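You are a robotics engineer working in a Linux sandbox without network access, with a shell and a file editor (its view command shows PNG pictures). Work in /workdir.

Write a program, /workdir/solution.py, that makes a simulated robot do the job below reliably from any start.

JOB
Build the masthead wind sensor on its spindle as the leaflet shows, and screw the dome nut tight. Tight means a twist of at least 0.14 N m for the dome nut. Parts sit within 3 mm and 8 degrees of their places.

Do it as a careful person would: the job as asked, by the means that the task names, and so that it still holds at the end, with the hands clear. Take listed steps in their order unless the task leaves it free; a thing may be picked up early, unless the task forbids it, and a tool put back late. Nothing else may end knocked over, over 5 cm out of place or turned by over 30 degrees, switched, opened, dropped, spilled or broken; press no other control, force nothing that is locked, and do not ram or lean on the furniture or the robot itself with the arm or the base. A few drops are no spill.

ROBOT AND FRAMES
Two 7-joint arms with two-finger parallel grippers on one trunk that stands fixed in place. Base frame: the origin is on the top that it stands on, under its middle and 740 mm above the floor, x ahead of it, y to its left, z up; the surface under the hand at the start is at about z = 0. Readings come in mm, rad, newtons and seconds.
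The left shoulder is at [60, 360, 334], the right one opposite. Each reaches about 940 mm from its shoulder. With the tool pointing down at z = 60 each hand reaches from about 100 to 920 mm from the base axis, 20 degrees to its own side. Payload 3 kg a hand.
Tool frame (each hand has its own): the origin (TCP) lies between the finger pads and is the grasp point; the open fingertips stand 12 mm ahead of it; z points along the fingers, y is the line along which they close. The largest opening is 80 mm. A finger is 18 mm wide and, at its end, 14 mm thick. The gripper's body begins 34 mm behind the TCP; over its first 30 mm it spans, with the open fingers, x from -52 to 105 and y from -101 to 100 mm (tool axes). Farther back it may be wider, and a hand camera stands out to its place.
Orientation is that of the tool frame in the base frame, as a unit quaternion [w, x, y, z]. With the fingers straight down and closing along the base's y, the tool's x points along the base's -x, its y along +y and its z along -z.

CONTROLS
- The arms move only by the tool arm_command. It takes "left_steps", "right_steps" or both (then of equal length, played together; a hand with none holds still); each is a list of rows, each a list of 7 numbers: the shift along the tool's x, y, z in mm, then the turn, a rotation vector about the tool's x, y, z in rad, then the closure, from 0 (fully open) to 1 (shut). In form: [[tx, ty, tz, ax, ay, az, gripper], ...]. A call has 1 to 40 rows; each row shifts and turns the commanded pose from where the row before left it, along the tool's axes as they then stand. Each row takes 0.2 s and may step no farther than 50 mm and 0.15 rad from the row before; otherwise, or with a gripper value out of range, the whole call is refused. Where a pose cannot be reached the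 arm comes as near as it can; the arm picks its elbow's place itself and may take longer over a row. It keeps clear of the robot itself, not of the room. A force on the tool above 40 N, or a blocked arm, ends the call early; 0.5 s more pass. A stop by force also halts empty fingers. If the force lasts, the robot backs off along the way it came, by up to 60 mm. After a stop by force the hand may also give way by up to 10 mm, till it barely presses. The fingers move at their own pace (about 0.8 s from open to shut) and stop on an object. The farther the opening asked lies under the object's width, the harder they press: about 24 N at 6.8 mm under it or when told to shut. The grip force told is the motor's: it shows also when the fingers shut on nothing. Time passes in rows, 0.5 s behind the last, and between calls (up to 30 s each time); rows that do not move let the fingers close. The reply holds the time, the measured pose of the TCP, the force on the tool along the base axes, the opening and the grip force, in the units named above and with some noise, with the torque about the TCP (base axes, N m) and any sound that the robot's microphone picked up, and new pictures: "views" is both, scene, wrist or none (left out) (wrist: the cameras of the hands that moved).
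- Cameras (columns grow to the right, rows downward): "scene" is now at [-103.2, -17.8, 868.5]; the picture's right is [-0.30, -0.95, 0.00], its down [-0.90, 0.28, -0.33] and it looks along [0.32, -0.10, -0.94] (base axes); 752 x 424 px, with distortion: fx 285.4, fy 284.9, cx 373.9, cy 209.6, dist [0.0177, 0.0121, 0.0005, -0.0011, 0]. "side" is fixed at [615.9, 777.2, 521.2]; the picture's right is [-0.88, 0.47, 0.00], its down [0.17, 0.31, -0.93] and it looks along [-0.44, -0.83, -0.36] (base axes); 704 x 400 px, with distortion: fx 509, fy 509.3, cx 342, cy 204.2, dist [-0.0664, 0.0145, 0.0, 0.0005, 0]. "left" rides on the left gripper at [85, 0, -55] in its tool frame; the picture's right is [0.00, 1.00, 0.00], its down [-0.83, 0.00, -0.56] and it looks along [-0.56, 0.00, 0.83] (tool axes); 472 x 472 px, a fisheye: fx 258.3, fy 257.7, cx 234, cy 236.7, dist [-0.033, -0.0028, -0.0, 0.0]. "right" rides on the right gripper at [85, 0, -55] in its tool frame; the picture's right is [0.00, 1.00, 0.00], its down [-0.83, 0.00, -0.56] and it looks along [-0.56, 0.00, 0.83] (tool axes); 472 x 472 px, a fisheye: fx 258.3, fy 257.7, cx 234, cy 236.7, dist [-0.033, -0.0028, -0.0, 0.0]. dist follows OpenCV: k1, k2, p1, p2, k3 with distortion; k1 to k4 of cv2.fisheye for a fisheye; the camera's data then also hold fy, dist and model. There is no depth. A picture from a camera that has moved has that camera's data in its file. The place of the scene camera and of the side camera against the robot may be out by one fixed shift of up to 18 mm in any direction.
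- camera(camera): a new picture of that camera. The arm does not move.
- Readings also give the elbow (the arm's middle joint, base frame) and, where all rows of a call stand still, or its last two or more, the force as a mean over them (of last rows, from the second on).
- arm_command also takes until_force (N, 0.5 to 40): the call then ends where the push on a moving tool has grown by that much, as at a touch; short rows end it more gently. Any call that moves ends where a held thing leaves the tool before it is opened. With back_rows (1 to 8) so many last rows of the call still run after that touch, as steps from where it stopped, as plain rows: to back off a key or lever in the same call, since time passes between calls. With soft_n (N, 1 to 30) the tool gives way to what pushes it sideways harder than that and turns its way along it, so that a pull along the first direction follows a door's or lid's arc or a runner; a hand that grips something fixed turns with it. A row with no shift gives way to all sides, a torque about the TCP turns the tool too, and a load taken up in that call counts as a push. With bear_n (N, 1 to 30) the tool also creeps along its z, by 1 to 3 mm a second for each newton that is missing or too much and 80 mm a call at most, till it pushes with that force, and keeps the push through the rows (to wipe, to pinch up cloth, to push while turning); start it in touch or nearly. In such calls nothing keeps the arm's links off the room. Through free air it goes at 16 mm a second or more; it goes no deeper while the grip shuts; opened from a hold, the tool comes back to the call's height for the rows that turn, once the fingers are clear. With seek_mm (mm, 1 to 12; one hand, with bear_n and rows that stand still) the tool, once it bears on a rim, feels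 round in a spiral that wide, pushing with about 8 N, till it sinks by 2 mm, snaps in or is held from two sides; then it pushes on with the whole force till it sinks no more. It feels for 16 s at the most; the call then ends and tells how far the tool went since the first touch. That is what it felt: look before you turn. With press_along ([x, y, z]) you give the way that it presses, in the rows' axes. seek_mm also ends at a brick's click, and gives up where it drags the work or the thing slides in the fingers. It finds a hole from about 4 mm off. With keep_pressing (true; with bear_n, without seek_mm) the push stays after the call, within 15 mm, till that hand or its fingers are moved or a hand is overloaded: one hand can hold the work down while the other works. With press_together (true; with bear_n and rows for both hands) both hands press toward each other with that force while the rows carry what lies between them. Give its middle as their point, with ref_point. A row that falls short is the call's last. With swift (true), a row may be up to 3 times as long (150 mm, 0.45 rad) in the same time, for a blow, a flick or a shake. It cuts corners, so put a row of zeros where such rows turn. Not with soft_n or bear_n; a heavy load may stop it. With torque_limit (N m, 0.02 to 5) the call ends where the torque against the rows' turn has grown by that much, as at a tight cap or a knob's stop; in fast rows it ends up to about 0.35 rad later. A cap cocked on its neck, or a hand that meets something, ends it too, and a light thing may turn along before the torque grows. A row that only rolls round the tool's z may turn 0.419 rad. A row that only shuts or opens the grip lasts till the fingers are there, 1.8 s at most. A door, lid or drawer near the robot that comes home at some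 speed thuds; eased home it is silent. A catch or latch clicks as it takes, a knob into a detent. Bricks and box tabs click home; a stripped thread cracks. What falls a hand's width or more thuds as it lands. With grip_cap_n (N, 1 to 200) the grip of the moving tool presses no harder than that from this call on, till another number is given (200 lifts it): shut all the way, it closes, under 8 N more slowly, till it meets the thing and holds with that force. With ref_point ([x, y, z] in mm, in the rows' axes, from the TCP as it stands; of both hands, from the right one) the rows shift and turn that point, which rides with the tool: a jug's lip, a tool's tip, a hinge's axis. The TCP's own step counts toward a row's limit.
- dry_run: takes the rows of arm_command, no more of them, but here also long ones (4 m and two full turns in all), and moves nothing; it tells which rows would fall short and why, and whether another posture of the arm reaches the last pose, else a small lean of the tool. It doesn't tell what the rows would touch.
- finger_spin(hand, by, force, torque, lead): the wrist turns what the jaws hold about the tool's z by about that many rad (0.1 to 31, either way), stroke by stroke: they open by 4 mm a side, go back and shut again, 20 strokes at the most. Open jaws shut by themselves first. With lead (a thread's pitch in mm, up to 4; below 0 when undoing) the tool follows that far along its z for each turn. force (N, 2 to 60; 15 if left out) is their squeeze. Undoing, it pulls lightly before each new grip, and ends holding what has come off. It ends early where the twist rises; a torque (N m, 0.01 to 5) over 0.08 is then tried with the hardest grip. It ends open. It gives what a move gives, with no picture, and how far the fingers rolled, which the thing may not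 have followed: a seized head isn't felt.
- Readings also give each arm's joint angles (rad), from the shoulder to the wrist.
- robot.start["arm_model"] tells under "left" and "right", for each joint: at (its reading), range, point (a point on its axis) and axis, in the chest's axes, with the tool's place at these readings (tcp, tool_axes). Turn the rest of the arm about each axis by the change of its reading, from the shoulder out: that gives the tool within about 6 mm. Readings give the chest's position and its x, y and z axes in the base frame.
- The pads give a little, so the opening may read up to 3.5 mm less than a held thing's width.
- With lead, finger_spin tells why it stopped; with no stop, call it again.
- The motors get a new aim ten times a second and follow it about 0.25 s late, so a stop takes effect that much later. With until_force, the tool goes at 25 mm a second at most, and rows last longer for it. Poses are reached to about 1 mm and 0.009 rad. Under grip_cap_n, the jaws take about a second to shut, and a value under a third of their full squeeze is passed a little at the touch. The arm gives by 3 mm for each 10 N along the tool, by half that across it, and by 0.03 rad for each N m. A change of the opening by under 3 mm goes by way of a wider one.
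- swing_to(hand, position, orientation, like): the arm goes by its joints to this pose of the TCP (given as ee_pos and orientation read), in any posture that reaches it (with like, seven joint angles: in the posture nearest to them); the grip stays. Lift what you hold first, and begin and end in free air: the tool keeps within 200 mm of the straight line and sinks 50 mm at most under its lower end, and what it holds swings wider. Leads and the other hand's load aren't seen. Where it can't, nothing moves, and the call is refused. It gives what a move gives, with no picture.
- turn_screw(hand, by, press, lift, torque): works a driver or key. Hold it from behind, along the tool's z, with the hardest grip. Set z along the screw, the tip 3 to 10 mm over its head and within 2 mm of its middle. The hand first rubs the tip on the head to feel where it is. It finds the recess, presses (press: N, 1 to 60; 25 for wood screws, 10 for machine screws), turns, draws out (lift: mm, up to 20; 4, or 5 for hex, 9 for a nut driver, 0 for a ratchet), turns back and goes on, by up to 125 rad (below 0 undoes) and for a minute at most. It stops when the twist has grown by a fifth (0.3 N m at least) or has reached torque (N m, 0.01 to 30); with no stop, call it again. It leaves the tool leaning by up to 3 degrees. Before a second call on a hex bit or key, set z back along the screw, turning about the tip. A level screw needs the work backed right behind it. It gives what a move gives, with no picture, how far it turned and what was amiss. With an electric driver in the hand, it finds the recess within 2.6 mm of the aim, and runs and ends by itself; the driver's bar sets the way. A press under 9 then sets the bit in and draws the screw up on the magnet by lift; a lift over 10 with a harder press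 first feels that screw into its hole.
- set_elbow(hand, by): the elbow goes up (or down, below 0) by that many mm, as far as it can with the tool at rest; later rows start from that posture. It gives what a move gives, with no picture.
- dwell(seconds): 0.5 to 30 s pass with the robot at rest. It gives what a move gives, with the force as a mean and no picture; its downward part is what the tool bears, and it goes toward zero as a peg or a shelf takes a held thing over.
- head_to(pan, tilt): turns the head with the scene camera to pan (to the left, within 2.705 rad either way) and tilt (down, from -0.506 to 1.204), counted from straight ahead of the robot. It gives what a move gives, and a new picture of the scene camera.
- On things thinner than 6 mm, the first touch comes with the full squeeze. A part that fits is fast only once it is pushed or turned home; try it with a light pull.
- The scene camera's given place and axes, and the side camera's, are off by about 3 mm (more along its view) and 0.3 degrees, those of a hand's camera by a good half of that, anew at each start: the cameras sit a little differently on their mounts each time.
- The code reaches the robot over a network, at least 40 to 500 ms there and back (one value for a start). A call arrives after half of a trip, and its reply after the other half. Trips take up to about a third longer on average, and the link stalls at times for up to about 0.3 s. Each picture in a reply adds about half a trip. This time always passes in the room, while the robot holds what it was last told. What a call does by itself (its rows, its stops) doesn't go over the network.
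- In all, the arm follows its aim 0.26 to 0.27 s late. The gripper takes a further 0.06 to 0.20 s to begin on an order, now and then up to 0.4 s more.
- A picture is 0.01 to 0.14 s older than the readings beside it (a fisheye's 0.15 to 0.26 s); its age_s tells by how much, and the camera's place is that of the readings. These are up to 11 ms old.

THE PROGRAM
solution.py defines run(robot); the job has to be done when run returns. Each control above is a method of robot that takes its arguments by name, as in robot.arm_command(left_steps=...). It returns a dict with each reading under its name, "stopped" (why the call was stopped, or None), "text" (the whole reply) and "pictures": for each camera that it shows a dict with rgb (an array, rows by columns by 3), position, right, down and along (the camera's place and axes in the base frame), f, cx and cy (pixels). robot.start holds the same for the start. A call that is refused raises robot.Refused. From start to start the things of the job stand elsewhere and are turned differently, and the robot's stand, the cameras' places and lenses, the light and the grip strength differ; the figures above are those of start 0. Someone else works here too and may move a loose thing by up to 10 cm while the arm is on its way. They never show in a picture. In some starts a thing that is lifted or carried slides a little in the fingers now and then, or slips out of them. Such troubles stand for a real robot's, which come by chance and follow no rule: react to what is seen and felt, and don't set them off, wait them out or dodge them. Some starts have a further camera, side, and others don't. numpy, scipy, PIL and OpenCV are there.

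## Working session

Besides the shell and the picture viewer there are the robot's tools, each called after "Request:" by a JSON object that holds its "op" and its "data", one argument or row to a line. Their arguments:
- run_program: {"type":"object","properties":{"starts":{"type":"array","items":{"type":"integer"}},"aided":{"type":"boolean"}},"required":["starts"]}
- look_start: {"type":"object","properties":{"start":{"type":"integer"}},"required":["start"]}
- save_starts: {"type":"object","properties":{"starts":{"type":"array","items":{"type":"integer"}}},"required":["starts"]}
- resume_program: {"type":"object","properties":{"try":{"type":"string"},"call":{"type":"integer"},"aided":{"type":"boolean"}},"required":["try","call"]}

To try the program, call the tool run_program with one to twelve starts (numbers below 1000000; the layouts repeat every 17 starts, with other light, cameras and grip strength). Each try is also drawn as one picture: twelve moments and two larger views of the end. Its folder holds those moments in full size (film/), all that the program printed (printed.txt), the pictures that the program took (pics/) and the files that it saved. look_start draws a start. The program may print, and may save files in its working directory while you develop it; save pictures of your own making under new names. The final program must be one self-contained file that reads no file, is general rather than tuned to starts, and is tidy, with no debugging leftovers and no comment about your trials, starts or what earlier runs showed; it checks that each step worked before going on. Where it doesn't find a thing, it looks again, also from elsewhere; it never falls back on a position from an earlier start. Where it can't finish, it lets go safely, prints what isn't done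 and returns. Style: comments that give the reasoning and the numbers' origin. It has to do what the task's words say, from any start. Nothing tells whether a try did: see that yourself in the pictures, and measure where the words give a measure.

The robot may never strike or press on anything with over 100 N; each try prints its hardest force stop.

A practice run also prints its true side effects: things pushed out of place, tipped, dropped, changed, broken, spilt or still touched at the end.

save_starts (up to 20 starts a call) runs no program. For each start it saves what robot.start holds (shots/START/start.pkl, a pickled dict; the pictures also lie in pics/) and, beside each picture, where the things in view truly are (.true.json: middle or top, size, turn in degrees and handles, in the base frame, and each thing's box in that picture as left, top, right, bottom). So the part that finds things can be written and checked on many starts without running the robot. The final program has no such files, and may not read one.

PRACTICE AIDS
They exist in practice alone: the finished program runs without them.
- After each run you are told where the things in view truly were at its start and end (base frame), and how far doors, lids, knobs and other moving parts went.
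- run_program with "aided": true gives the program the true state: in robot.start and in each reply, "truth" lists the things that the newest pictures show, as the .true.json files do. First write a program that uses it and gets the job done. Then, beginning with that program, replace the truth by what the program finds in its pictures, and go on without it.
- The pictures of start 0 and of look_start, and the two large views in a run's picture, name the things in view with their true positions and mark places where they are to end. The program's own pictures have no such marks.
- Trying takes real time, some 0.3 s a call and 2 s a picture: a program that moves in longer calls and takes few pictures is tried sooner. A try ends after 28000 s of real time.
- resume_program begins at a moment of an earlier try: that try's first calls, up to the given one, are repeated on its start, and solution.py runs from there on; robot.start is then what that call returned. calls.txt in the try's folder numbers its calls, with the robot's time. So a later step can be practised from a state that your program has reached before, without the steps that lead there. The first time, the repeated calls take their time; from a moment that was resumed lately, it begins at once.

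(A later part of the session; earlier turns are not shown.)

Request:
{"op": "run_program", "data": {
  "starts": [105,106,107,108,109,110]
}}

```text
start 105: the program ran to its end; ended at 966 s after 427 calls; force stops 0; side effects: none; picture: runs/053_start105/film.png
truly, at the start (base frame, mm): vane hub middle [312.0, 202.0, 15.0], turned 174.0 degrees; spacer collar middle [321.0, 304.0, 8.0], turned 101.0 degrees; cup hub middle [272.0, -36.0, 15.0], turned -82.0 degrees; tail fin middle [318.0, 372.0, 34.0], turned 0.0 degrees; nose weight middle [393.0, 230.0, 7.0], turned 167.0 degrees; cup arm middle [208.0, 122.0, 7.0], turned 59.0 degrees; cup arm middle [72.0, -133.0, 7.0], turned -114.0 degrees; cup arm middle [445.0, 12.0, 7.0], turned 161.0 degrees; dome nut middle [351.0, -52.0, 11.0], turned -75.0 degrees; leaflet middle [673.0, 56.0, 133.0], turned -93.0 degrees
truly, at the end (base frame, mm): vane hub middle [320.0, 80.0, 77.0], turned 94.0 degrees; spacer collar middle [320.0, 80.0, 99.0], turned 139.0 degrees; cup hub middle [320.0, 80.0, 122.0], turned -58.0 degrees; tail fin middle [314.0, 152.0, 88.0], turned 94.0 degrees; nose weight middle [323.0, 42.0, 80.0], turned -86.0 degrees; cup arm middle [338.0, 41.0, 130.0], turned -58.0 degrees; cup arm middle [345.0, 115.0, 130.0], turned 62.0 degrees; cup arm middle [277.0, 84.0, 130.0], turned -178.0 degrees; dome nut middle [320.0, 80.0, 147.0], turned -121.0 degrees
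The vane hub is mounted.
The nose weight is mounted.
The tail fin is mounted.
The spacer collar is mounted.
The cup hub is mounted.
The cup arm 1 is mounted.
The cup arm 2 is mounted.
The cup arm 3 is mounted.
The sensor is built; the dome nut is tight at 0.40 N m.

start 106: the program ran to its end; ended at 1112 s after 543 calls; force stops 0; side effects: none; picture: runs/053_start106/film.png
truly, at the start (base frame, mm): vane hub middle [354.0, -150.0, 15.0], turned 98.0 degrees; spacer collar middle [245.0, 153.0, 8.0], turned 141.0 degrees; cup hub middle [137.0, -2.0, 15.0], turned 146.0 degrees; tail fin middle [268.0, 322.0, 34.0], turned 0.0 degrees; nose weight middle [228.0, 35.0, 12.0], turned 34.0 degrees; cup arm middle [344.0, 193.0, 7.0], turned 124.0 degrees; cup arm middle [221.0, -264.0, 7.0], turned 114.0 degrees; cup arm middle [310.0, -92.0, 7.0], turned 98.0 degrees; dome nut middle [374.0, -8.0, 11.0], turned -88.0 degrees; leaflet middle [561.0, -93.0, 133.0], turned -95.0 degrees
truly, at the end (base frame, mm): vane hub middle [270.0, 30.0, 77.0], turned 90.0 degrees; spacer collar middle [270.0, 30.0, 99.0], turned 6.0 degrees; cup hub middle [270.0, 30.0, 122.0], turned -178.0 degrees; tail fin middle [271.0, 102.0, 88.0], turned 90.0 degrees; nose weight middle [270.0, -8.0, 80.0], turned -90.0 degrees; cup arm middle [227.0, 34.0, 130.0], turned -178.0 degrees; cup arm middle [288.0, -9.0, 130.0], turned -58.0 degrees; cup arm middle [295.0, 65.0, 130.0], turned 62.0 degrees; dome nut middle [270.0, 30.0, 147.0], turned -123.0 degrees
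The vane hub is mounted.
The nose weight is mounted.
The tail fin is mounted.
The spacer collar is mounted.
The cup hub is mounted.
The cup arm 1 is mounted.
The cup arm 2 is mounted.
The cup arm 3 is mounted.
The sensor is built; the dome nut is tight at 0.47 N m.

start 107: the program ran to its end; ended at 1330 s after 539 calls; force stops 0; side effects: none; picture: runs/053_start107/film.png
truly, at the start (base frame, mm): vane hub middle [344.0, 267.0, 15.0], turned 119.0 degrees; spacer collar middle [234.0, 145.0, 8.0], turned 1.0 degrees; cup hub middle [399.0, -75.0, 15.0], turned -48.0 degrees; tail fin middle [318.0, 322.0, 34.0], turned 0.0 degrees; nose weight middle [369.0, 162.0, 7.0], turned 52.0 degrees; cup arm middle [286.0, -25.0, 9.0], turned -162.0 degrees; cup arm middle [398.0, -232.0, 7.0], turned 36.0 degrees; cup arm middle [221.0, -356.0, 7.0], turned -145.0 degrees; dome nut middle [239.0, -150.0, 11.0], turned -104.0 degrees; leaflet middle [670.0, -71.0, 133.0], turned -86.0 degrees
truly, at the end (base frame, mm): vane hub middle [320.0, 30.0, 77.0], turned 89.0 degrees; spacer collar middle [320.0, 30.0, 99.0], turned 25.0 degrees; cup hub middle [320.0, 30.0, 122.0], turned -65.0 degrees; tail fin middle [321.0, 102.0, 88.0], turned 89.0 degrees; nose weight middle [319.0, -8.0, 80.0], turned -91.0 degrees; cup arm middle [349.0, 62.0, 130.0], turned 55.0 degrees; cup arm middle [333.0, -11.0, 130.0], turned -65.0 degrees; cup arm middle [278.0, 39.0, 130.0], turned 175.0 degrees; dome nut middle [320.0, 30.0, 147.0], turned -103.0 degrees
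Setback: the cup arm 3 slipped in the fingers
Setback: the vane hub is not where it was
The vane hub is mounted.
The nose weight is mounted.
The tail fin is mounted.
Setback: the spacer collar slipped in the fingers
The spacer collar is mounted.
The cup hub is mounted.
The cup arm 1 is mounted.
The cup arm 2 is mounted.
The cup arm 3 is mounted.
The sensor is built; the dome nut is tight at 0.37 N m.

start 108: the program ran to its end; ended at 1023 s after 496 calls; force stops 0; side effects: none; picture: runs/053_start108/film.png
truly, at the start (base frame, mm): vane hub middle [364.0, -113.0, 15.0], turned -174.0 degrees; spacer collar middle [199.0, 121.0, 8.0], turned -1.0 degrees; cup hub middle [411.0, 134.0, 15.0], turned 83.0 degrees; tail fin middle [318.0, 372.0, 34.0], turned 0.0 degrees; nose weight middle [365.0, -46.0, 7.0], turned 11.0 degrees; cup arm middle [494.0, -260.0, 7.0], turned 151.0 degrees; cup arm middle [327.0, -7.0, 7.0], turned 15.0 degrees; cup arm middle [365.0, -303.0, 7.0], turned -50.0 degrees; dome nut middle [214.0, -144.0, 11.0], turned -40.0 degrees; leaflet middle [583.0, -3.0, 133.0], turned -94.0 degrees
truly, at the end (base frame, mm): vane hub middle [320.0, 80.0, 77.0], turned 92.0 degrees; spacer collar middle [320.0, 80.0, 99.0], turned 60.0 degrees; cup hub middle [320.0, 80.0, 122.0], turned 63.0 degrees; tail fin middle [317.0, 152.0, 88.0], turned 92.0 degrees; nose weight middle [322.0, 42.0, 80.0], turned -88.0 degrees; cup arm middle [338.0, 41.0, 130.0], turned -57.0 degrees; cup arm middle [277.0, 83.0, 130.0], turned -177.0 degrees; cup arm middle [344.0, 116.0, 130.0], turned 63.0 degrees; dome nut middle [320.0, 80.0, 147.0], turned -119.0 degrees
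The vane hub is mounted.
The nose weight is mounted.
The tail fin is mounted.
The spacer collar is mounted.
The cup hub is mounted.
The cup arm 1 is mounted.
The cup arm 2 is mounted.
The cup arm 1 is mounted.
The cup arm 3 is mounted.
The sensor is built; the dome nut is tight at 0.38 N m.

start 109: the program ran to its end; ended at 982 s after 447 calls; force stops 0; side effects: none; picture: runs/053_start109/film.png
truly, at the start (base frame, mm): vane hub middle [258.0, 204.0, 15.0], turned 75.0 degrees; spacer collar middle [336.0, 198.0, 8.0], turned 131.0 degrees; cup hub middle [114.0, -92.0, 15.0], turned 18.0 degrees; tail fin middle [318.0, 372.0, 34.0], turned 0.0 degrees; nose weight middle [151.0, 26.0, 7.0], turned 176.0 degrees; cup arm middle [405.0, -213.0, 7.0], turned 1.0 degrees; cup arm middle [372.0, -312.0, 7.0], turned 36.0 degrees; cup arm middle [386.0, -7.0, 7.0], turned -129.0 degrees; dome nut middle [205.0, -57.0, 11.0], turned -68.0 degrees; leaflet middle [621.0, 131.0, 133.0], turned -101.0 degrees
truly, at the end (base frame, mm): vane hub middle [320.0, 80.0, 77.0], turned 93.0 degrees; spacer collar middle [320.0, 80.0, 99.0], turned 76.0 degrees; cup hub middle [320.0, 80.0, 122.0], turned -180.0 degrees; tail fin middle [316.0, 152.0, 88.0], turned 93.0 degrees; nose weight middle [321.0, 42.0, 80.0], turned -87.0 degrees; cup arm middle [337.0, 40.0, 130.0], turned -60.0 degrees; cup arm middle [277.0, 85.0, 130.0], turned -180.0 degrees; cup arm middle [346.0, 114.0, 130.0], turned 60.0 degrees; dome nut middle [320.0, 80.0, 147.0], turned -33.0 degrees
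The vane hub is mounted.
The nose weight is mounted.
The tail fin is mounted.
The spacer collar is mounted.
The cup hub is mounted.
The cup arm 1 is mounted.
The cup arm 2 is mounted.
The cup arm 3 is mounted.
The sensor is built; the dome nut is tight at 0.42 N m.

start 110: the program ran to its end; ended at 1009 s after 450 calls; force stops 0; side effects: none; picture: runs/053_start110/film.png
truly, at the start (base frame, mm): vane hub middle [372.0, 103.0, 15.0], turned 130.0 degrees; spacer collar middle [160.0, -64.0, 8.0], turned -12.0 degrees; cup hub middle [167.0, 82.0, 15.0], turned -155.0 degrees; tail fin middle [318.0, 222.0, 34.0], turned 0.0 degrees; nose weight middle [500.0, 134.0, 7.0], turned -43.0 degrees; cup arm middle [469.0, 69.0, 7.0], turned 153.0 degrees; cup arm middle [328.0, -187.0, 7.0], turned 159.0 degrees; cup arm middle [440.0, -184.0, 7.0], turned 123.0 degrees; dome nut middle [352.0, -456.0, 11.0], turned 92.0 degrees; leaflet middle [640.0, -129.0, 133.0], turned -91.0 degrees
truly, at the end (base frame, mm): vane hub middle [320.0, -70.0, 77.0], turned 92.0 degrees; spacer collar middle [320.0, -70.0, 99.0], turned -20.0 degrees; cup hub middle [320.0, -70.0, 122.0], turned 176.0 degrees; tail fin middle [318.0, 2.0, 88.0], turned 92.0 degrees; nose weight middle [322.0, -107.0, 80.0], turned -88.0 degrees; cup arm middle [348.0, -37.0, 130.0], turned 56.0 degrees; cup arm middle [334.0, -111.0, 130.0], turned -64.0 degrees; cup arm middle [278.0, -62.0, 130.0], turned 176.0 degrees; dome nut middle [320.0, -70.0, 147.0], turned 6.0 degrees
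The vane hub is mounted.
The nose weight is mounted.
The tail fin is mounted.
The nose weight is mounted.
The spacer collar is mounted.
The cup hub is mounted.
Setback: the cup arm 1 slipped in the fingers
The cup arm 1 is mounted.
The cup arm 2 is mounted.
The cup arm 3 is mounted.
The sensor is built; the dome nut is tight at 0.50 N m.
```

View /workdir/runs/053_start108/film.png

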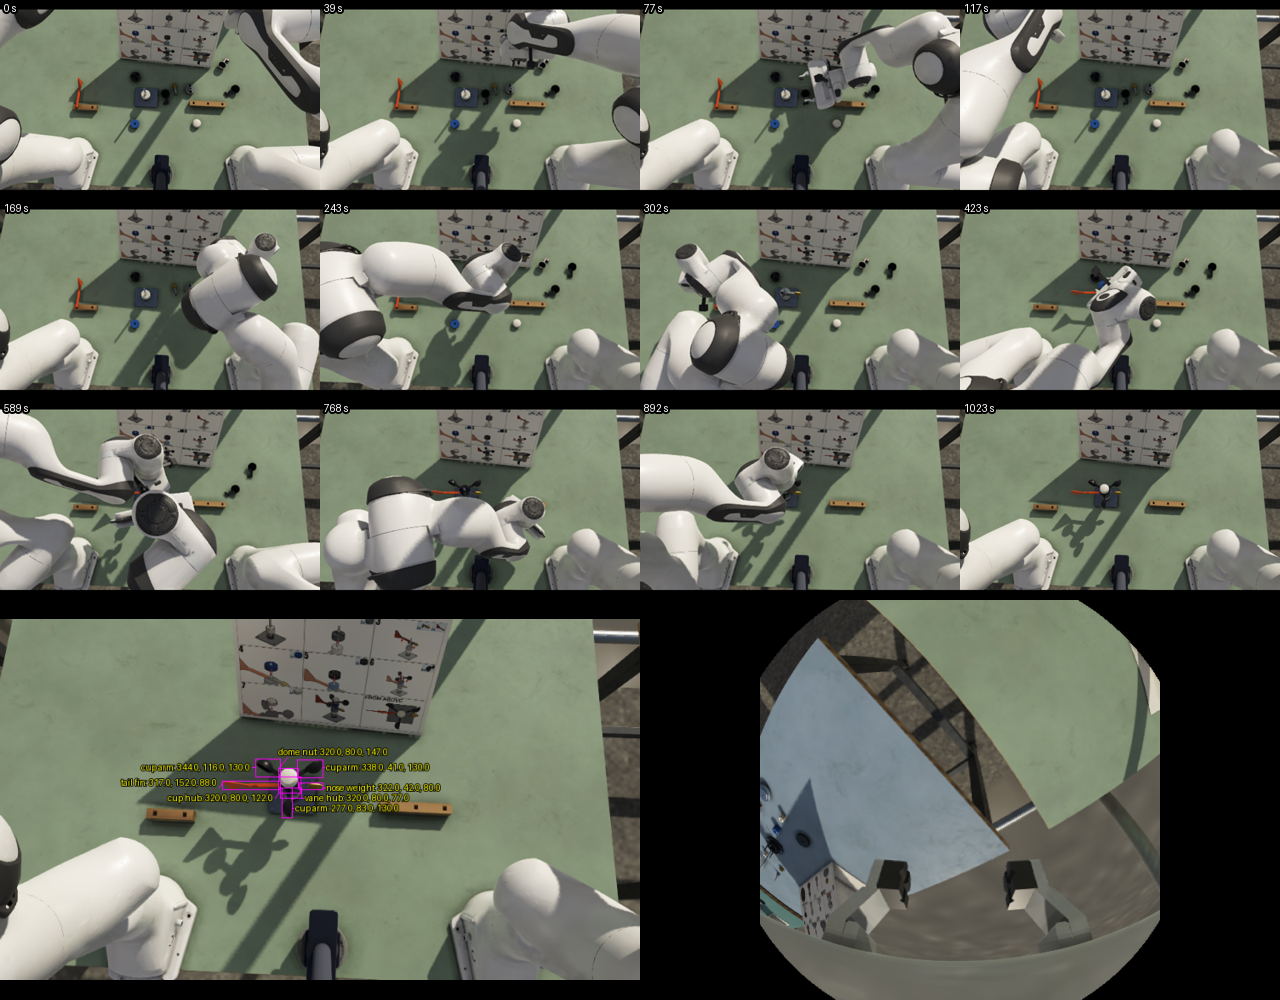

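View /workdir/runs/053_start110/film.png

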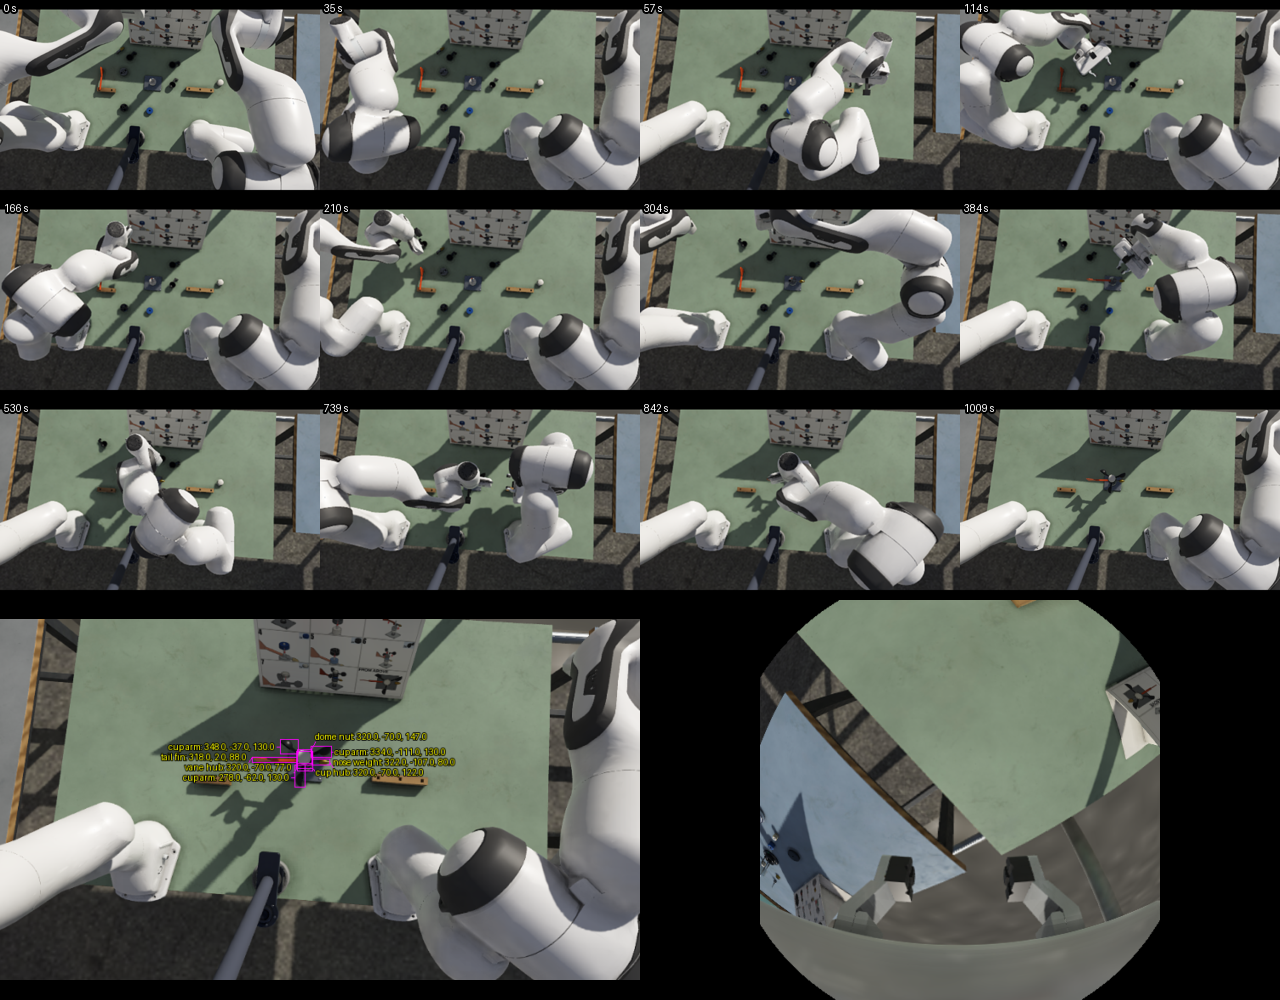

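```bash
cd /workdir && cat dev/keep/src_v4/h_job.py
```

```text
# ---------------------------------------------------------------------------------------------
# The job. The leaflet's order is that of KIT. Seen from above it has the fin to the robot's left,
# the nose to its right, and one cup arm toward it.
# ---------------------------------------------------------------------------------------------
# Heights of the round parts' undersides; the nut's when it is screwed down on the cup hub's boss.
SEATS = {'vane hub': HOUSING_TOP, 'spacer collar': HOUSING_TOP + HUB_HEIGHT,
         'cup hub': HOUSING_TOP + HUB_HEIGHT + COLLAR_HEIGHT, 'dome nut': 136.5}
THREAD = 8.5            # mm over its seat, 3 mm under the spindle's top, the nut meets its thread
NUT_HOLD = 18.5         # the TCP over its underside: the fingertips then just clear the cups
PITCH = 1.25            # mm that the nut sinks in a turn
NUT_OPENING = 46.       # 5 mm beside the nut; opened much wider, the fingers would brush the cups
TWIST = 0.33            # N m in one reading, which has a noise of 0.03: well beyond the job's 0.14
ENOUGH = 0.17           # N m as the mean of ten readings, whose noise is 0.01
HUB_OF = {'nose weight': 'vane hub', 'tail fin': 'vane hub', 'cup arm': 'cup hub'}


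def socket_pose(hub, k):
    """The pose of an arm in socket k, on its hub. The peg bottoms with the bar 1 mm over the deck."""
    return turn(EZ, 360 * k / SOCKETS[hub.kind]) @ shift(SOCKET_RADIUS, 0, HUB_DECK + 1)


def nearest(poses, T):
    return min(poses, key=lambda other: apart(other, T))


def cheapest_grasps(stations, count):
    return list({id(s.grasp): s.grasp for s in stations}.values())[:count]


class Builder(Handler):
    def __init__(self, robot):
        super().__init__(robot)
        self.headings = {'vane hub': 90, 'cup hub': 180}        # of the fin, and of one cup arm
        self.twist = None                                       # with which the nut was tightened

    # -- where things go ----------------------------------------------------------------------
    def seat_of(self, kind, yaw):
        return shift(*self.base[:2, 3], SEATS[kind]) @ turn(EZ, yaw)

    def arms_on(self, hub):
        return [p for p in self.parts.values() if p.mounted and p.hub is hub]

    def free_sockets(self, part):
        hub = self.parts[HUB_OF[part.kind]]
        return [hub.T @ socket_pose(hub, k) for k in set(range(SOCKETS[hub.kind])) - {p.socket for p in self.arms_on(hub)}]

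    def seats_for(self, part):
        """The poses in which the part counts as mounted: a round part at any heading, an arm in its own socket or a free one."""
        if part.kind in ROUND:
            return [self.seat_of(part.kind, 0 if part.T is None else heading(part.T[:3, 0]))]
        return [part.hub.T @ socket_pose(part.hub, part.socket)] if part.mounted else self.free_sockets(part)

    def places_for(self, part):
        """The (pose, cost) in which the part may be mounted."""
        if part.kind in SOCKETS:
            return [(self.seat_of(part.kind, self.headings[part.kind] + a), 0) for a in range(0, 360, 360 // SOCKETS[part.kind])]
        if part.kind in ROUND:
            return [(up(THREAD * (part.kind == 'dome nut')) @ self.seat_of(part.kind, a), 0) for a in range(0, 360, 40)]
        free = self.free_sockets(part)
        if part.kind == 'nose weight':
            free = [max(free, key=lambda T: abs(wrap(heading(T[:3, 0]) - self.headings['vane hub'])))]
        return [(T, 0) for T in free]

    def on_spindle(self, part):
        return part.T is not None and part.T[2, 3] > HOUSING_TOP - 5 and norm((part.T - self.base)[:2, 3]) < 30

    def settings(self, part, places, grasps=None, arms=None):
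        """The ways to come straight down to these places, from where the part is 25 mm clear of the spindle's top."""
        rise = SPINDLE_TOP + 25 - apply(places[0][0], part.shape.corners)[:, 2].min()
        grasps = [g for g in grasps_of(part.kind) if g.final] if grasps is None else grasps
        return self.stations(part, grasps, places, rise, HUB_OF.get(part.kind), arms)

    def picks(self, part):
        lie = [(part.T, 0)]
        return self.settings(part, lie) if self.on_spindle(part) else self.stations(part, grasps_of(part.kind), lie)

    def plan_mount(self, part):
        picks, places = self.picks(part), self.places_for(part)
        # An upright round part can be put down and taken anew; the others may have to change hands.
        if part.kind in ROUND and part.T[2, 2] > 0.8:
            return self.carry(picks, self.settings(part, places, cheapest_grasps([p for p in picks if p.grasp.final], 24)))
        settings = self.settings(part, places)
        return self.carry(picks, settings) or self.relay(picks, settings)

    def plan_aside(self, part):
        """A plan to move the part to open bench. If possible it is to lie there in its usual way,
        even if it must change hands for that."""
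        picks, rests = self.picks(part), RESTS[part.kind][part.kind == 'tail fin':]     # the fin doesn't go back into its rack
        if not picks:
            return None
        held, usual = cheapest_grasps(picks, 8), self.spare_places(part, [(rests[0], 0)])
        others = [(rest, 0) for rest in rests[1:]] + [(lying(part.shape, pose(part.T[:3, :3])), 1)]
        return (self.carry(picks, self.stations(part, held, usual, HOVER))
                or self.relay(picks, self.stations(part, [g for g in grasps_of(part.kind) if g.final], usual, HOVER))
                or self.carry(picks, self.stations(part, held, self.spare_places(part, others), HOVER)))

    def hemmed_in(self, part):
        """Whether the arms that are mounted before this part will bar the hands' way to it."""
        earlier = KIT[:KIT.index(part.name)]
        if 'nose weight' not in earlier or norm(part.middle - self.base[:3, 3]) > 280:
            return False
        self.room.put('rotors', np.vstack([points for hub, points in self.reserved.items() if hub in earlier]), 4)
        free = any(self.works(pick) for pick in self.picks(part)[:10] if pick.cost < 4)
        self.room.forget('rotors')
        return not free

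    def choose_heading(self):
        """The vane turns freely. It is built as the leaflet has it, unless no hand could bring the
        long fin from its rack into a socket on that side."""
        hub, nose, fin = (self.parts[name] for name in KIT[:3])
        lie, wish = (hub.T, nose.T), self.headings['vane hub']
        for off in (0, -20, 20, -40, 40, -70, 70, 180, -110, 110, 0):
            self.headings['vane hub'] = wish + off
            for part in (hub, nose):
                self.record(part, self.places_for(part)[0][0])
            plan = self.plan_mount(fin)
            for part, T in zip((hub, nose), lie):
                part.mounted = False
                self.set_part(part, T)
            if plan:
                break

    def reserve(self):
        """Note the room that the hubs' arms will take up. The vane is reckoned to turn by 15 degrees
        while it is built, the cup wheel by any angle."""
        fin = self.headings['vane hub']
        vane = [(kind, a + off) for kind, a in (('nose weight', fin + 180), ('tail fin', fin)) for off in (-15, 0, 15)]
        for hub, arms in (('vane hub', vane), ('cup hub', [('cup arm', a) for a in range(0, 360, 30)])):
            socket = socket_pose(self.parts[hub], 0)
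            self.reserved[hub] = np.vstack([apply(self.seat_of(hub, a) @ socket, SHAPES[kind].cloud[::2]) for kind, a in arms])

    def record(self, part, T):
        """Note the part as mounted at pose T."""
        part.mounted = True
        self.set_part(part, T)
        if part.kind in HUB_OF:
            hub = part.hub = self.parts[HUB_OF[part.kind]]
            part.seated = inv(hub.T) @ T
            part.socket = min(range(SOCKETS[hub.kind]), key=lambda k: apart(socket_pose(hub, k), part.seated)[0])

    def set_rotor(self, hub, T):
        self.set_part(hub, T)
        for part in self.arms_on(hub):
            self.set_part(part, T @ part.seated)

    # -- measuring on the spindle -------------------------------------------------------------
    def measure_rotors(self, views):
        """The hubs turn freely, at any touch. Each is fitted together with the arms that it carries."""
        held = [(a.part.shape, a.T @ a.held) for a in self.arms if a.part]
        for hub in (self.parts[kind] for kind in SOCKETS if self.parts[kind].mounted):
            arms, yaw, sigma = self.arms_on(hub), heading(hub.T[:3, 0]), (0.3, 0.3, 0.5, 0.3, 0.3, 5)
            shape = Shape(*hub.shape.solids, *[solid.moved(p.seated) for p in arms for solid in p.shape.solids])
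            shape.mid, blockers = hub.shape.mid, self.blockers(hub, *arms) + held
            T, score = fit(shape, self.seat_of(hub.kind, yaw), views, sigma, COARSE + FINE, blockers)
            if score < 0.55 or not arms:
                turns = np.arange(0, 360, 4) if arms else np.arange(0, 360 / SOCKETS[hub.kind], 10)     # the fin's tip moves far
                guesses = [self.seat_of(hub.kind, yaw + a) for a in turns]
                turned, better = best_fit(shape, guesses, views, sigma, blockers, COARSE[1:])
                if better > score + 0.03:
                    T, score = turned, better
            print('rotor', hub.name, diff(T, hub.T), round(heading(T[:3, 0]), 1), round(score, 2))  #D
            if score > SEEN:
                self.set_rotor(hub, T)

    def review(self, part, views):
        """Look for the part in its place. Seen there it is `sure`; seated within the job's 3 mm and 8 degrees, it is mounted."""
        places, part.mounted = self.seats_for(part), False
        guesses = [up(h) @ place for place in places for h in (0, 5, 10)]       # it may have stuck part of the way in
        T, score = best_fit(part.shape, guesses, views, (1, 1, 3, 4, 4, 4), self.blockers(part))
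        off, turned = min(apart(T, place) for place in places)
        print('placed', part.name, diff(T, nearest(places, T)), round(score, 2)); snap(self, 'placed', views, [(part.shape, T)])  #D
        part.sure = score > SEEN
        if part.sure:
            self.set_part(part, T)
            if off < 2.5 and turned < 8:        # half a millimetre is left for the measurement
                self.record(part, T)

    def side_views(self, kind):
        """Two pictures of the spindle, at the height of that round part."""
        point = self.seat_of(kind, 0)[:3, 3] + 15 * EZ
        return self.close_ups(point, (28, 15), ('spindle', *(p.name for p in self.parts.values() if self.on_spindle(p))))

    def look_over(self, part):
        views = self.side_views(HUB_OF.get(part.kind, part.kind))
        self.measure_rotors(views)
        self.review(part, views)

    # -- mounting -----------------------------------------------------------------------------
    def approach(self, setting):
        """Hold the part over its place. The other hand's camera goes where it sees the part's foot
        past the working hand, at right angles to that hand's own camera; a bar is best seen from its side.
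        False if no way leads there, or the arm has come into a posture from which it can't go straight down."""
        worker, part, T = setting.arm, setting.arm.part, setting.away @ setting.T
        point, tool = T[:3, 3], T @ setting.grasp.T
        keys, own = apply(T, part.shape.cloud[norm(part.shape.cloud, axis=1) < 25][::4]), (tool @ CAMERA)[:3, 3] - point

        def rate(a, e, d, r):
            eye = (eye_pose(point, a, e, d, r) @ CAMERA)[:3, 3]
            return (4 * hand_hides(tool, worker.opening, eye, keys, 2).mean() + 3 * (1 - np.sin(rad(angle(eye - point, own))))
                    + d / 80 + abs(e - 25) / 40 + 2 * (part.kind in HUB_OF) * abs(unit(eye - point) @ T[:3, 0]))
        worker.exit = None
        self.park(worker.other)
        if not self.travel(worker, setting.q, tool):
            worker.unreached.append(setting.q)
            return False
        path = self.stroke(worker, worker.q, setting.T @ setting.grasp.T)
        if path is None:
            worker.shunned.append(setting.q)
            return False
        worker.claim = np.vstack([path[::max(1, len(path) // 3)], path[-1]])
        self.room.put(part.name, np.vstack([apply(G, part.shape.cloud) for G in np.linspace(T, setting.T, 4)]), 10)
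        found = self.vantage(worker.other, point, rate, (160, 210, 270, 340), ('spindle', part.name))
        self.room.forget(part.name)
        worker.claim = None
        if not found:
            raise Setback('no place to watch from')
        return True

    def replan(self, arm):
        """Approach by another way, which suits the part as it now sits in the fingers."""
        for _ in range(3):
            ways = self.settings(arm.part, self.places_for(arm.part), [Grasp(inv(arm.held), arm.width, 0., True)], [arm])
            setting = next(filter(self.works, ways[:10]), None)
            print('replanned', setting is not None)  #D
            if setting is None:
                break
            if self.approach(setting):
                return setting
        raise Setback(f'the {arm.part.name} cannot be mounted as it is held now')

    def lower(self, arm, place):
        """Lower the held part until it bears. If that is on a rim, it feels round for the way in. True if it gets there."""
        def height():
            return (arm.T @ arm.held)[2, 3] - place[2, 3]
        # Over 5 N a bar begins to pivot in the fingers; a bore rubs on the spindle with as much.
        push = 5 if arm.part.kind in (*HUB_OF, 'dome nut') else 12
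        self.move(arm, up(-3) @ place @ inv(arm.held), step=4, until_force=push - 1)
        print('down', arm.part.name, diff(arm.T @ arm.held, place), arm.force)  #D
        touch = height()
        if touch > 2:
            self.command(arm, [[0.] * 6 + [arm.closure]] * 4, bear_n=push, seek_mm=3, press_along=(-arm.T[2, :3]).tolist())
            arm.aim = arm.T
            if 2 < height() < touch - 2:        # it is in, but one such call goes only so far
                self.move(arm, up(-3 - height()) @ arm.aim, step=4, until_force=push - 1)
            print('sought', arm.part.name, diff(arm.T @ arm.held, place), arm.force)  #D
        return height() < 2.5

    def insert(self, part, setting):
        """Line the held part up over its place in both hands' pictures, and lower it into that place.
        It is measured well above it: lower down, black on black leaves no edges to go by."""
        arm = setting.arm
        if not self.approach(setting):
            setting = self.replan(arm)
        for _ in range(4):
            views, place = self.pictures(arm, arm.other), setting.T
            self.measure_held(arm, views)
            if part.kind in HUB_OF:
                self.measure_rotors(views)
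                place = nearest(self.free_sockets(part), place)
            tool = place @ inv(arm.held)
            if part.kind == 'dome nut' and (angle(tool[:3, 2], -EZ) > 5 or norm((tool - place)[:2, 3]) > 2):
                raise Setback('the dome nut sits askew in the fingers')
            off, turned = apart(tool, setting.T @ setting.grasp.T)
            if off > 4 or turned > 7:       # it has slid, or the hub has turned: the way that was checked no longer holds
                setting = self.replan(arm)
                continue
            arm.exit = setting.away @ tool
            self.glide(arm, arm.exit, until_force=GUARD)
            if self.lower(arm, place):
                return
            self.glide(arm, up(arm.exit[2, 3] - arm.aim[2, 3]) @ arm.aim, step=8)
        raise Setback(f'the {part.name} does not go into its place')

    def release(self, arm, part):
        """Let go, and check the part and its neighbours on the hub: the next ring will lock them in."""
        self.let_go(arm)
        self.back_out(arm)
        views = self.pictures(arm, arm.other)
        self.measure_rotors(views)
        neighbours = self.arms_on(self.parts[HUB_OF[part.kind]]) if part.kind in HUB_OF else []
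        for p in [part] + neighbours:
            self.review(p, views)
            p.sure = p.mounted      # else it gets a closer look before it is touched

    def plan_turn(self, part):
        """How the open fingers, astride a mounted arm, can turn the arms away from a part that lies
        below them: the station, and the tool's poses from there on. None if that gains no room.
        The hubs rub on each other through the collar, so they mostly turn together."""
        arms, axis = [p for p in self.parts.values() if p.mounted and p.hub], self.base[:3, 3]
        if not arms:
            return None
        spot = part.middle + 30 * unit((part.middle - axis) * (1, 1, 0))       # where a hand would be, leaning away from the mast
        points = np.vstack([apply(p.T, p.shape.cloud) for p in arms])
        # 130 mm is room enough for the hand's body; of two turns that give as much, the smaller is better.
        room = {a: min(130, norm((apply(about(axis, turn(EZ, a)), points) - spot)[:, :2], axis=1).min()) - abs(a) / 8
                for a in range(-150, 151, 15)}
        turns = [a for a in sorted(room, key=room.get, reverse=True) if room[a] > room[0] + 10]
        forks = sorted(((pick, p.hub) for p in arms if turns for pick in self.picks(p)), key=lambda fork: fork[0].cost)
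        for a in turns:
            for pick, hub in forks[:30]:
                way = [about(axis, turn(EZ, b)) @ pick.T @ pick.grasp.T for b in np.linspace(0, a, abs(a) // 15 + 1)]
                out = [shift(*pick.away[:3, 3] * share) @ way[-1] for share in (0.3, 0.6, 1)]
                rotor = (hub.name, *(p.name for p in self.arms_on(hub)))
                if (self.room.hand_gap(np.array(way + out), pick.grasp.opening, rotor).min() > 0
                        and self.stroke(pick.arm, pick.q, *way, *out) is not None):
                    return pick, way
        return None

    def turn_rotors(self, pick, way):
        arm, hubs, swept = pick.arm, [self.parts[kind] for kind in SOCKETS if self.parts[kind].mounted], []
        self.park(arm.other)
        self.grip(arm, pick.grasp.opening)
        self.reach(arm, pick.q, pick.away @ way[0])
        for last, tool in zip([way[0], *way], way):
            arm.exit = pick.away @ tool
            self.glide(arm, tool, step=6, until_force=4)
            for hub in hubs:
                self.set_rotor(hub, tool @ inv(last) @ hub.T)
                swept += [apply(p.T, p.shape.cloud[::3]) for p in self.arms_on(hub)]
        self.back_out(arm)
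        self.room.put('swept', np.vstack(swept), 6)     # until they are seen, the arms may be anywhere along the way
        try:
            self.measure_rotors(self.side_views('cup hub'))
        finally:
            self.room.forget('swept')

    def make_way(self, part):
        """The part can't be mounted from where it lies: move it, or what bars the way to it."""
        mover, plan = part, self.plan_aside(part)
        near = [p for p in self.loose_parts() if p is not part and p.T is not None and norm(p.middle - part.middle) < 130]
        for other in sorted(near, key=lambda p: norm(p.middle - part.middle)) if plan is None else ():
            self.room.forget(other.name)
            bars = self.plan_aside(part) is not None
            self.set_part(other, other.T)
            mover, plan = other, self.plan_aside(other) if bars else None
            if plan:
                break
        if plan:
            self.fetch(mover, plan)
            return self.set_down(plan.setting)
        plan = self.plan_turn(part)
        if plan:
            return self.turn_rotors(*plan)
        plan = self.plan_shove(part) if part.kind != 'tail fin' or part.middle[2] < 25 else None      # not in its rack
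        if plan is None:
            part.sure = False
            raise Setback(f'no hand gets at the {part.name}')
        self.shove(part, *plan)

    def clear(self, part):
        """One step toward having the part where it can be taken up in its turn. True once it is."""
        if not part.sure:
            self.locate(part)
        if not self.hemmed_in(part):
            return True
        self.make_way(part)
        return False

    def take_in_place(self, part):
        pick = next(filter(self.works, self.picks(part)[:10]), None)
        if pick is None:
            part.sure = False
            raise Setback(f'no hand gets at the {part.name}')
        self.take(part, pick)
        return pick.arm

    def press_home(self, part, place):
        """A peg that is let go too early jams aslant in its socket: set it upright and lower it again."""
        arm = self.take_in_place(part)
        self.move(arm, up((arm.T @ arm.held)[2, 3] - place[2, 3]) @ place @ inv(arm.held), spin=0.05, until_force=GUARD)
        if not self.lower(arm, place):
            raise Setback(f'the {part.name} does not go into its place')
        self.let_go(arm)
        self.back_out(arm)

    def mount(self, part):
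        """One step toward mounting the part. True once it is mounted."""
        if not part.sure and (part.T is None or self.on_spindle(part)):
            self.look_over(part)
            if part.mounted:
                return True
        if not part.sure:
            self.locate(part)
        if self.on_spindle(part):
            if part.kind == 'dome nut':
                return True
            self.press_home(part, nearest(self.seats_for(part), part.T))
            return False
        plan = self.plan_mount(part)
        if plan is None:
            self.make_way(part)
            return False
        print('plan', part.name, plan.pick.arm.name, round(plan.pick.cost, 1), plan.setting.arm.name, round(plan.setting.cost, 1))  #D
        self.fetch(part, plan)
        self.insert(part, plan.setting)
        if part.kind != 'dome nut':
            self.release(plan.setting.arm, part)
        return part.mounted or part.kind == 'dome nut'

    # -- the nut ------------------------------------------------------------------------------
    def run_down(self, arm):
        """Spin the nut until it binds. After each turn the hand is set square on the spindle again."""
        for _ in range(10):     # it takes 6 turns
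            reply = self.note(self.robot.finger_spin(hand=arm.name, by=6.3, force=15, torque=0.2, lead=PITCH), arm)
            show(self, arm, 'spin'); print(reply['fingers rolled'], truth_of(self, 'dome nut'), truth_of(self, 'cup hub'), truth_of(self, 'vane hub'))  #D
            arm.closure = 1 - max(arm.opening, NUT_OPENING) / 80
            height = max(arm.T[2, 3], SEATS['dome nut'] + NUT_HOLD + 1)
            square = shift(*self.base[:2, 3], height) @ turn(EZ, heading(-arm.T[:3, 0])) @ DOWN
            arm.exit = up(HOVER) @ square
            self.glide(arm, square)
            if reply['stopped'] and 'force' not in reply['stopped']:       # a jolt says nothing of the thread
                break

    def tighten(self, arm):
        """Turn on by feel, with the hardest grip, and return the twist that was reached. It stays near
        0.2 N m for some degrees and then climbs steeply, unless the fingers are too weak and slip."""
        for _ in range(3):
            if self.stroke(arm, arm.q, arm.aim @ turn(EZ, 30)) is None:
                self.glide(arm, arm.aim @ turn(EZ, -60))
            self.grip(arm, 0)
            twists = []
            while len(twists) < 20 and max(twists, default=0) < TWIST:
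                self.move(arm, arm.aim @ turn(EZ, 1.5))
                twists.append(abs(arm.torque[2]))
            print('twists', np.round(twists, 2), truth_of(self, 'dome nut'), truth_of(self, 'cup hub'), truth_of(self, 'vane hub'))  #D
            self.grip(arm, NUT_OPENING)
            if twists[-1] >= TWIST:
                return twists[-1]
        if np.mean(twists[-10:]) < ENOUGH:
            raise Setback('the dome nut does not get tight')
        return np.mean(twists[-10:])

    def fasten(self, nut):
        """One step toward having the nut screwed down and tight. True once it is."""
        if not self.mount(nut):
            return False
        arm = next((a for a in self.arms if a.part is nut), None) or self.take_in_place(nut)
        self.robot.last and checkpoint(self, 'nut_on')  #D
        self.park(arm.other)
        arm.part, nut.mounted, nut.sure = None, False, False
        self.set_part(nut, up(THREAD / 2) @ self.seat_of(nut.kind, 0))
        self.run_down(arm)
        twist = self.tighten(arm)
        self.robot.last and checkpoint(self, 'tight')  #D
        self.back_out(arm)
        self.look_over(nut)
        if nut.mounted:
            self.twist = twist
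        return nut.mounted

    # -- the whole job ------------------------------------------------------------------------
    def recover(self):
        """Get both hands out of tight places, and free them. What is stuck fast is left where it is."""
        for arm in sorted(self.arms, key=lambda a: a.part is not None):
            arm.claim = None
            if arm.exit is not None:
                if arm.part and not self.move(arm, arm.exit, step=8, until_force=2 * GUARD):
                    self.let_go(arm)
                if arm.part is None:
                    if arm.closure == 1:        # open fingers stay as they are: there may be no room for more
                        self.grip(arm, arm.opening + 2 * PLAY)
                    self.glide(arm, arm.exit, step=8, until_force=2 * GUARD)
                arm.exit = None
        for arm in self.arms:
            if arm.part:
                self.lay_down(arm)

    def persist(self, step, *args, tries=14):
        """Repeat the step until it returns true. After a setback, things are put in order first.
        A refused call or a failed computation is a setback too: the hands must be freed in any case."""
        self.left.unreached, self.right.unreached, self.balked = [], [], []
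        for _ in range(tries):
            try:
                self.recover()
                if step(*args):
                    return True
            except Exception as setback:
                print(f'{type(setback).__name__}: {setback}')
                isinstance(setback, Setback) or __import__('traceback').print_exc(file=__import__('sys').stdout)  #D
        return False

    def prepare(self):
        """Make sure of every part, and move those that the half-built sensor would bar the way to.
        What fails here isn't final: with fewer things on the bench it may still work in the part's turn."""
        for part in self.parts.values():
            self.persist(lambda: part.sure or self.locate(part), tries=2)
        if self.parts['tail fin'].sure:
            self.choose_heading()
        self.reserve()
        for part in self.parts.values():
            if part.T is not None:
                self.persist(self.clear, part, tries=5)
        self.robot.last and (checkpoint(self, 'prepared'), flush('prepared'))  #D
        return True

    def assemble(self):
        """Always the first part that is loose: one that was mounted may have been knocked out again."""
        for _ in range(2 * len(KIT)):
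            part = self.loose_parts()[0]
            if part.kind == 'dome nut':
                return self.persist(self.fasten, part)
            if not self.persist(self.mount, part):
                break
            print(f'The {part.name} is mounted.')
            self.robot.last and (checkpoint(self, part.name.replace(' ', '')), flush(part.name.replace(' ', '')))  #D
        return False

    def withdraw(self):
        for arm in self.arms:
            self.park(arm)
        return True


def run(robot):
    builder = Builder(robot)
    if builder.persist(builder.survey, tries=3) and builder.persist(builder.prepare, tries=2):
        builder.assemble()
    clear = builder.persist(builder.withdraw, tries=4)
    undone = ([f'mounting the {p.name}' for p in builder.loose_parts()]
              + ['tightening the dome nut'] * (builder.twist is None) + ['taking the hands away'] * (not clear))
    if undone:
        print('Not done: ' + ', '.join(undone) + '.')
    else:
        print(f'The sensor is built; the dome nut is tight at {builder.twist:.2f} N m.')
```

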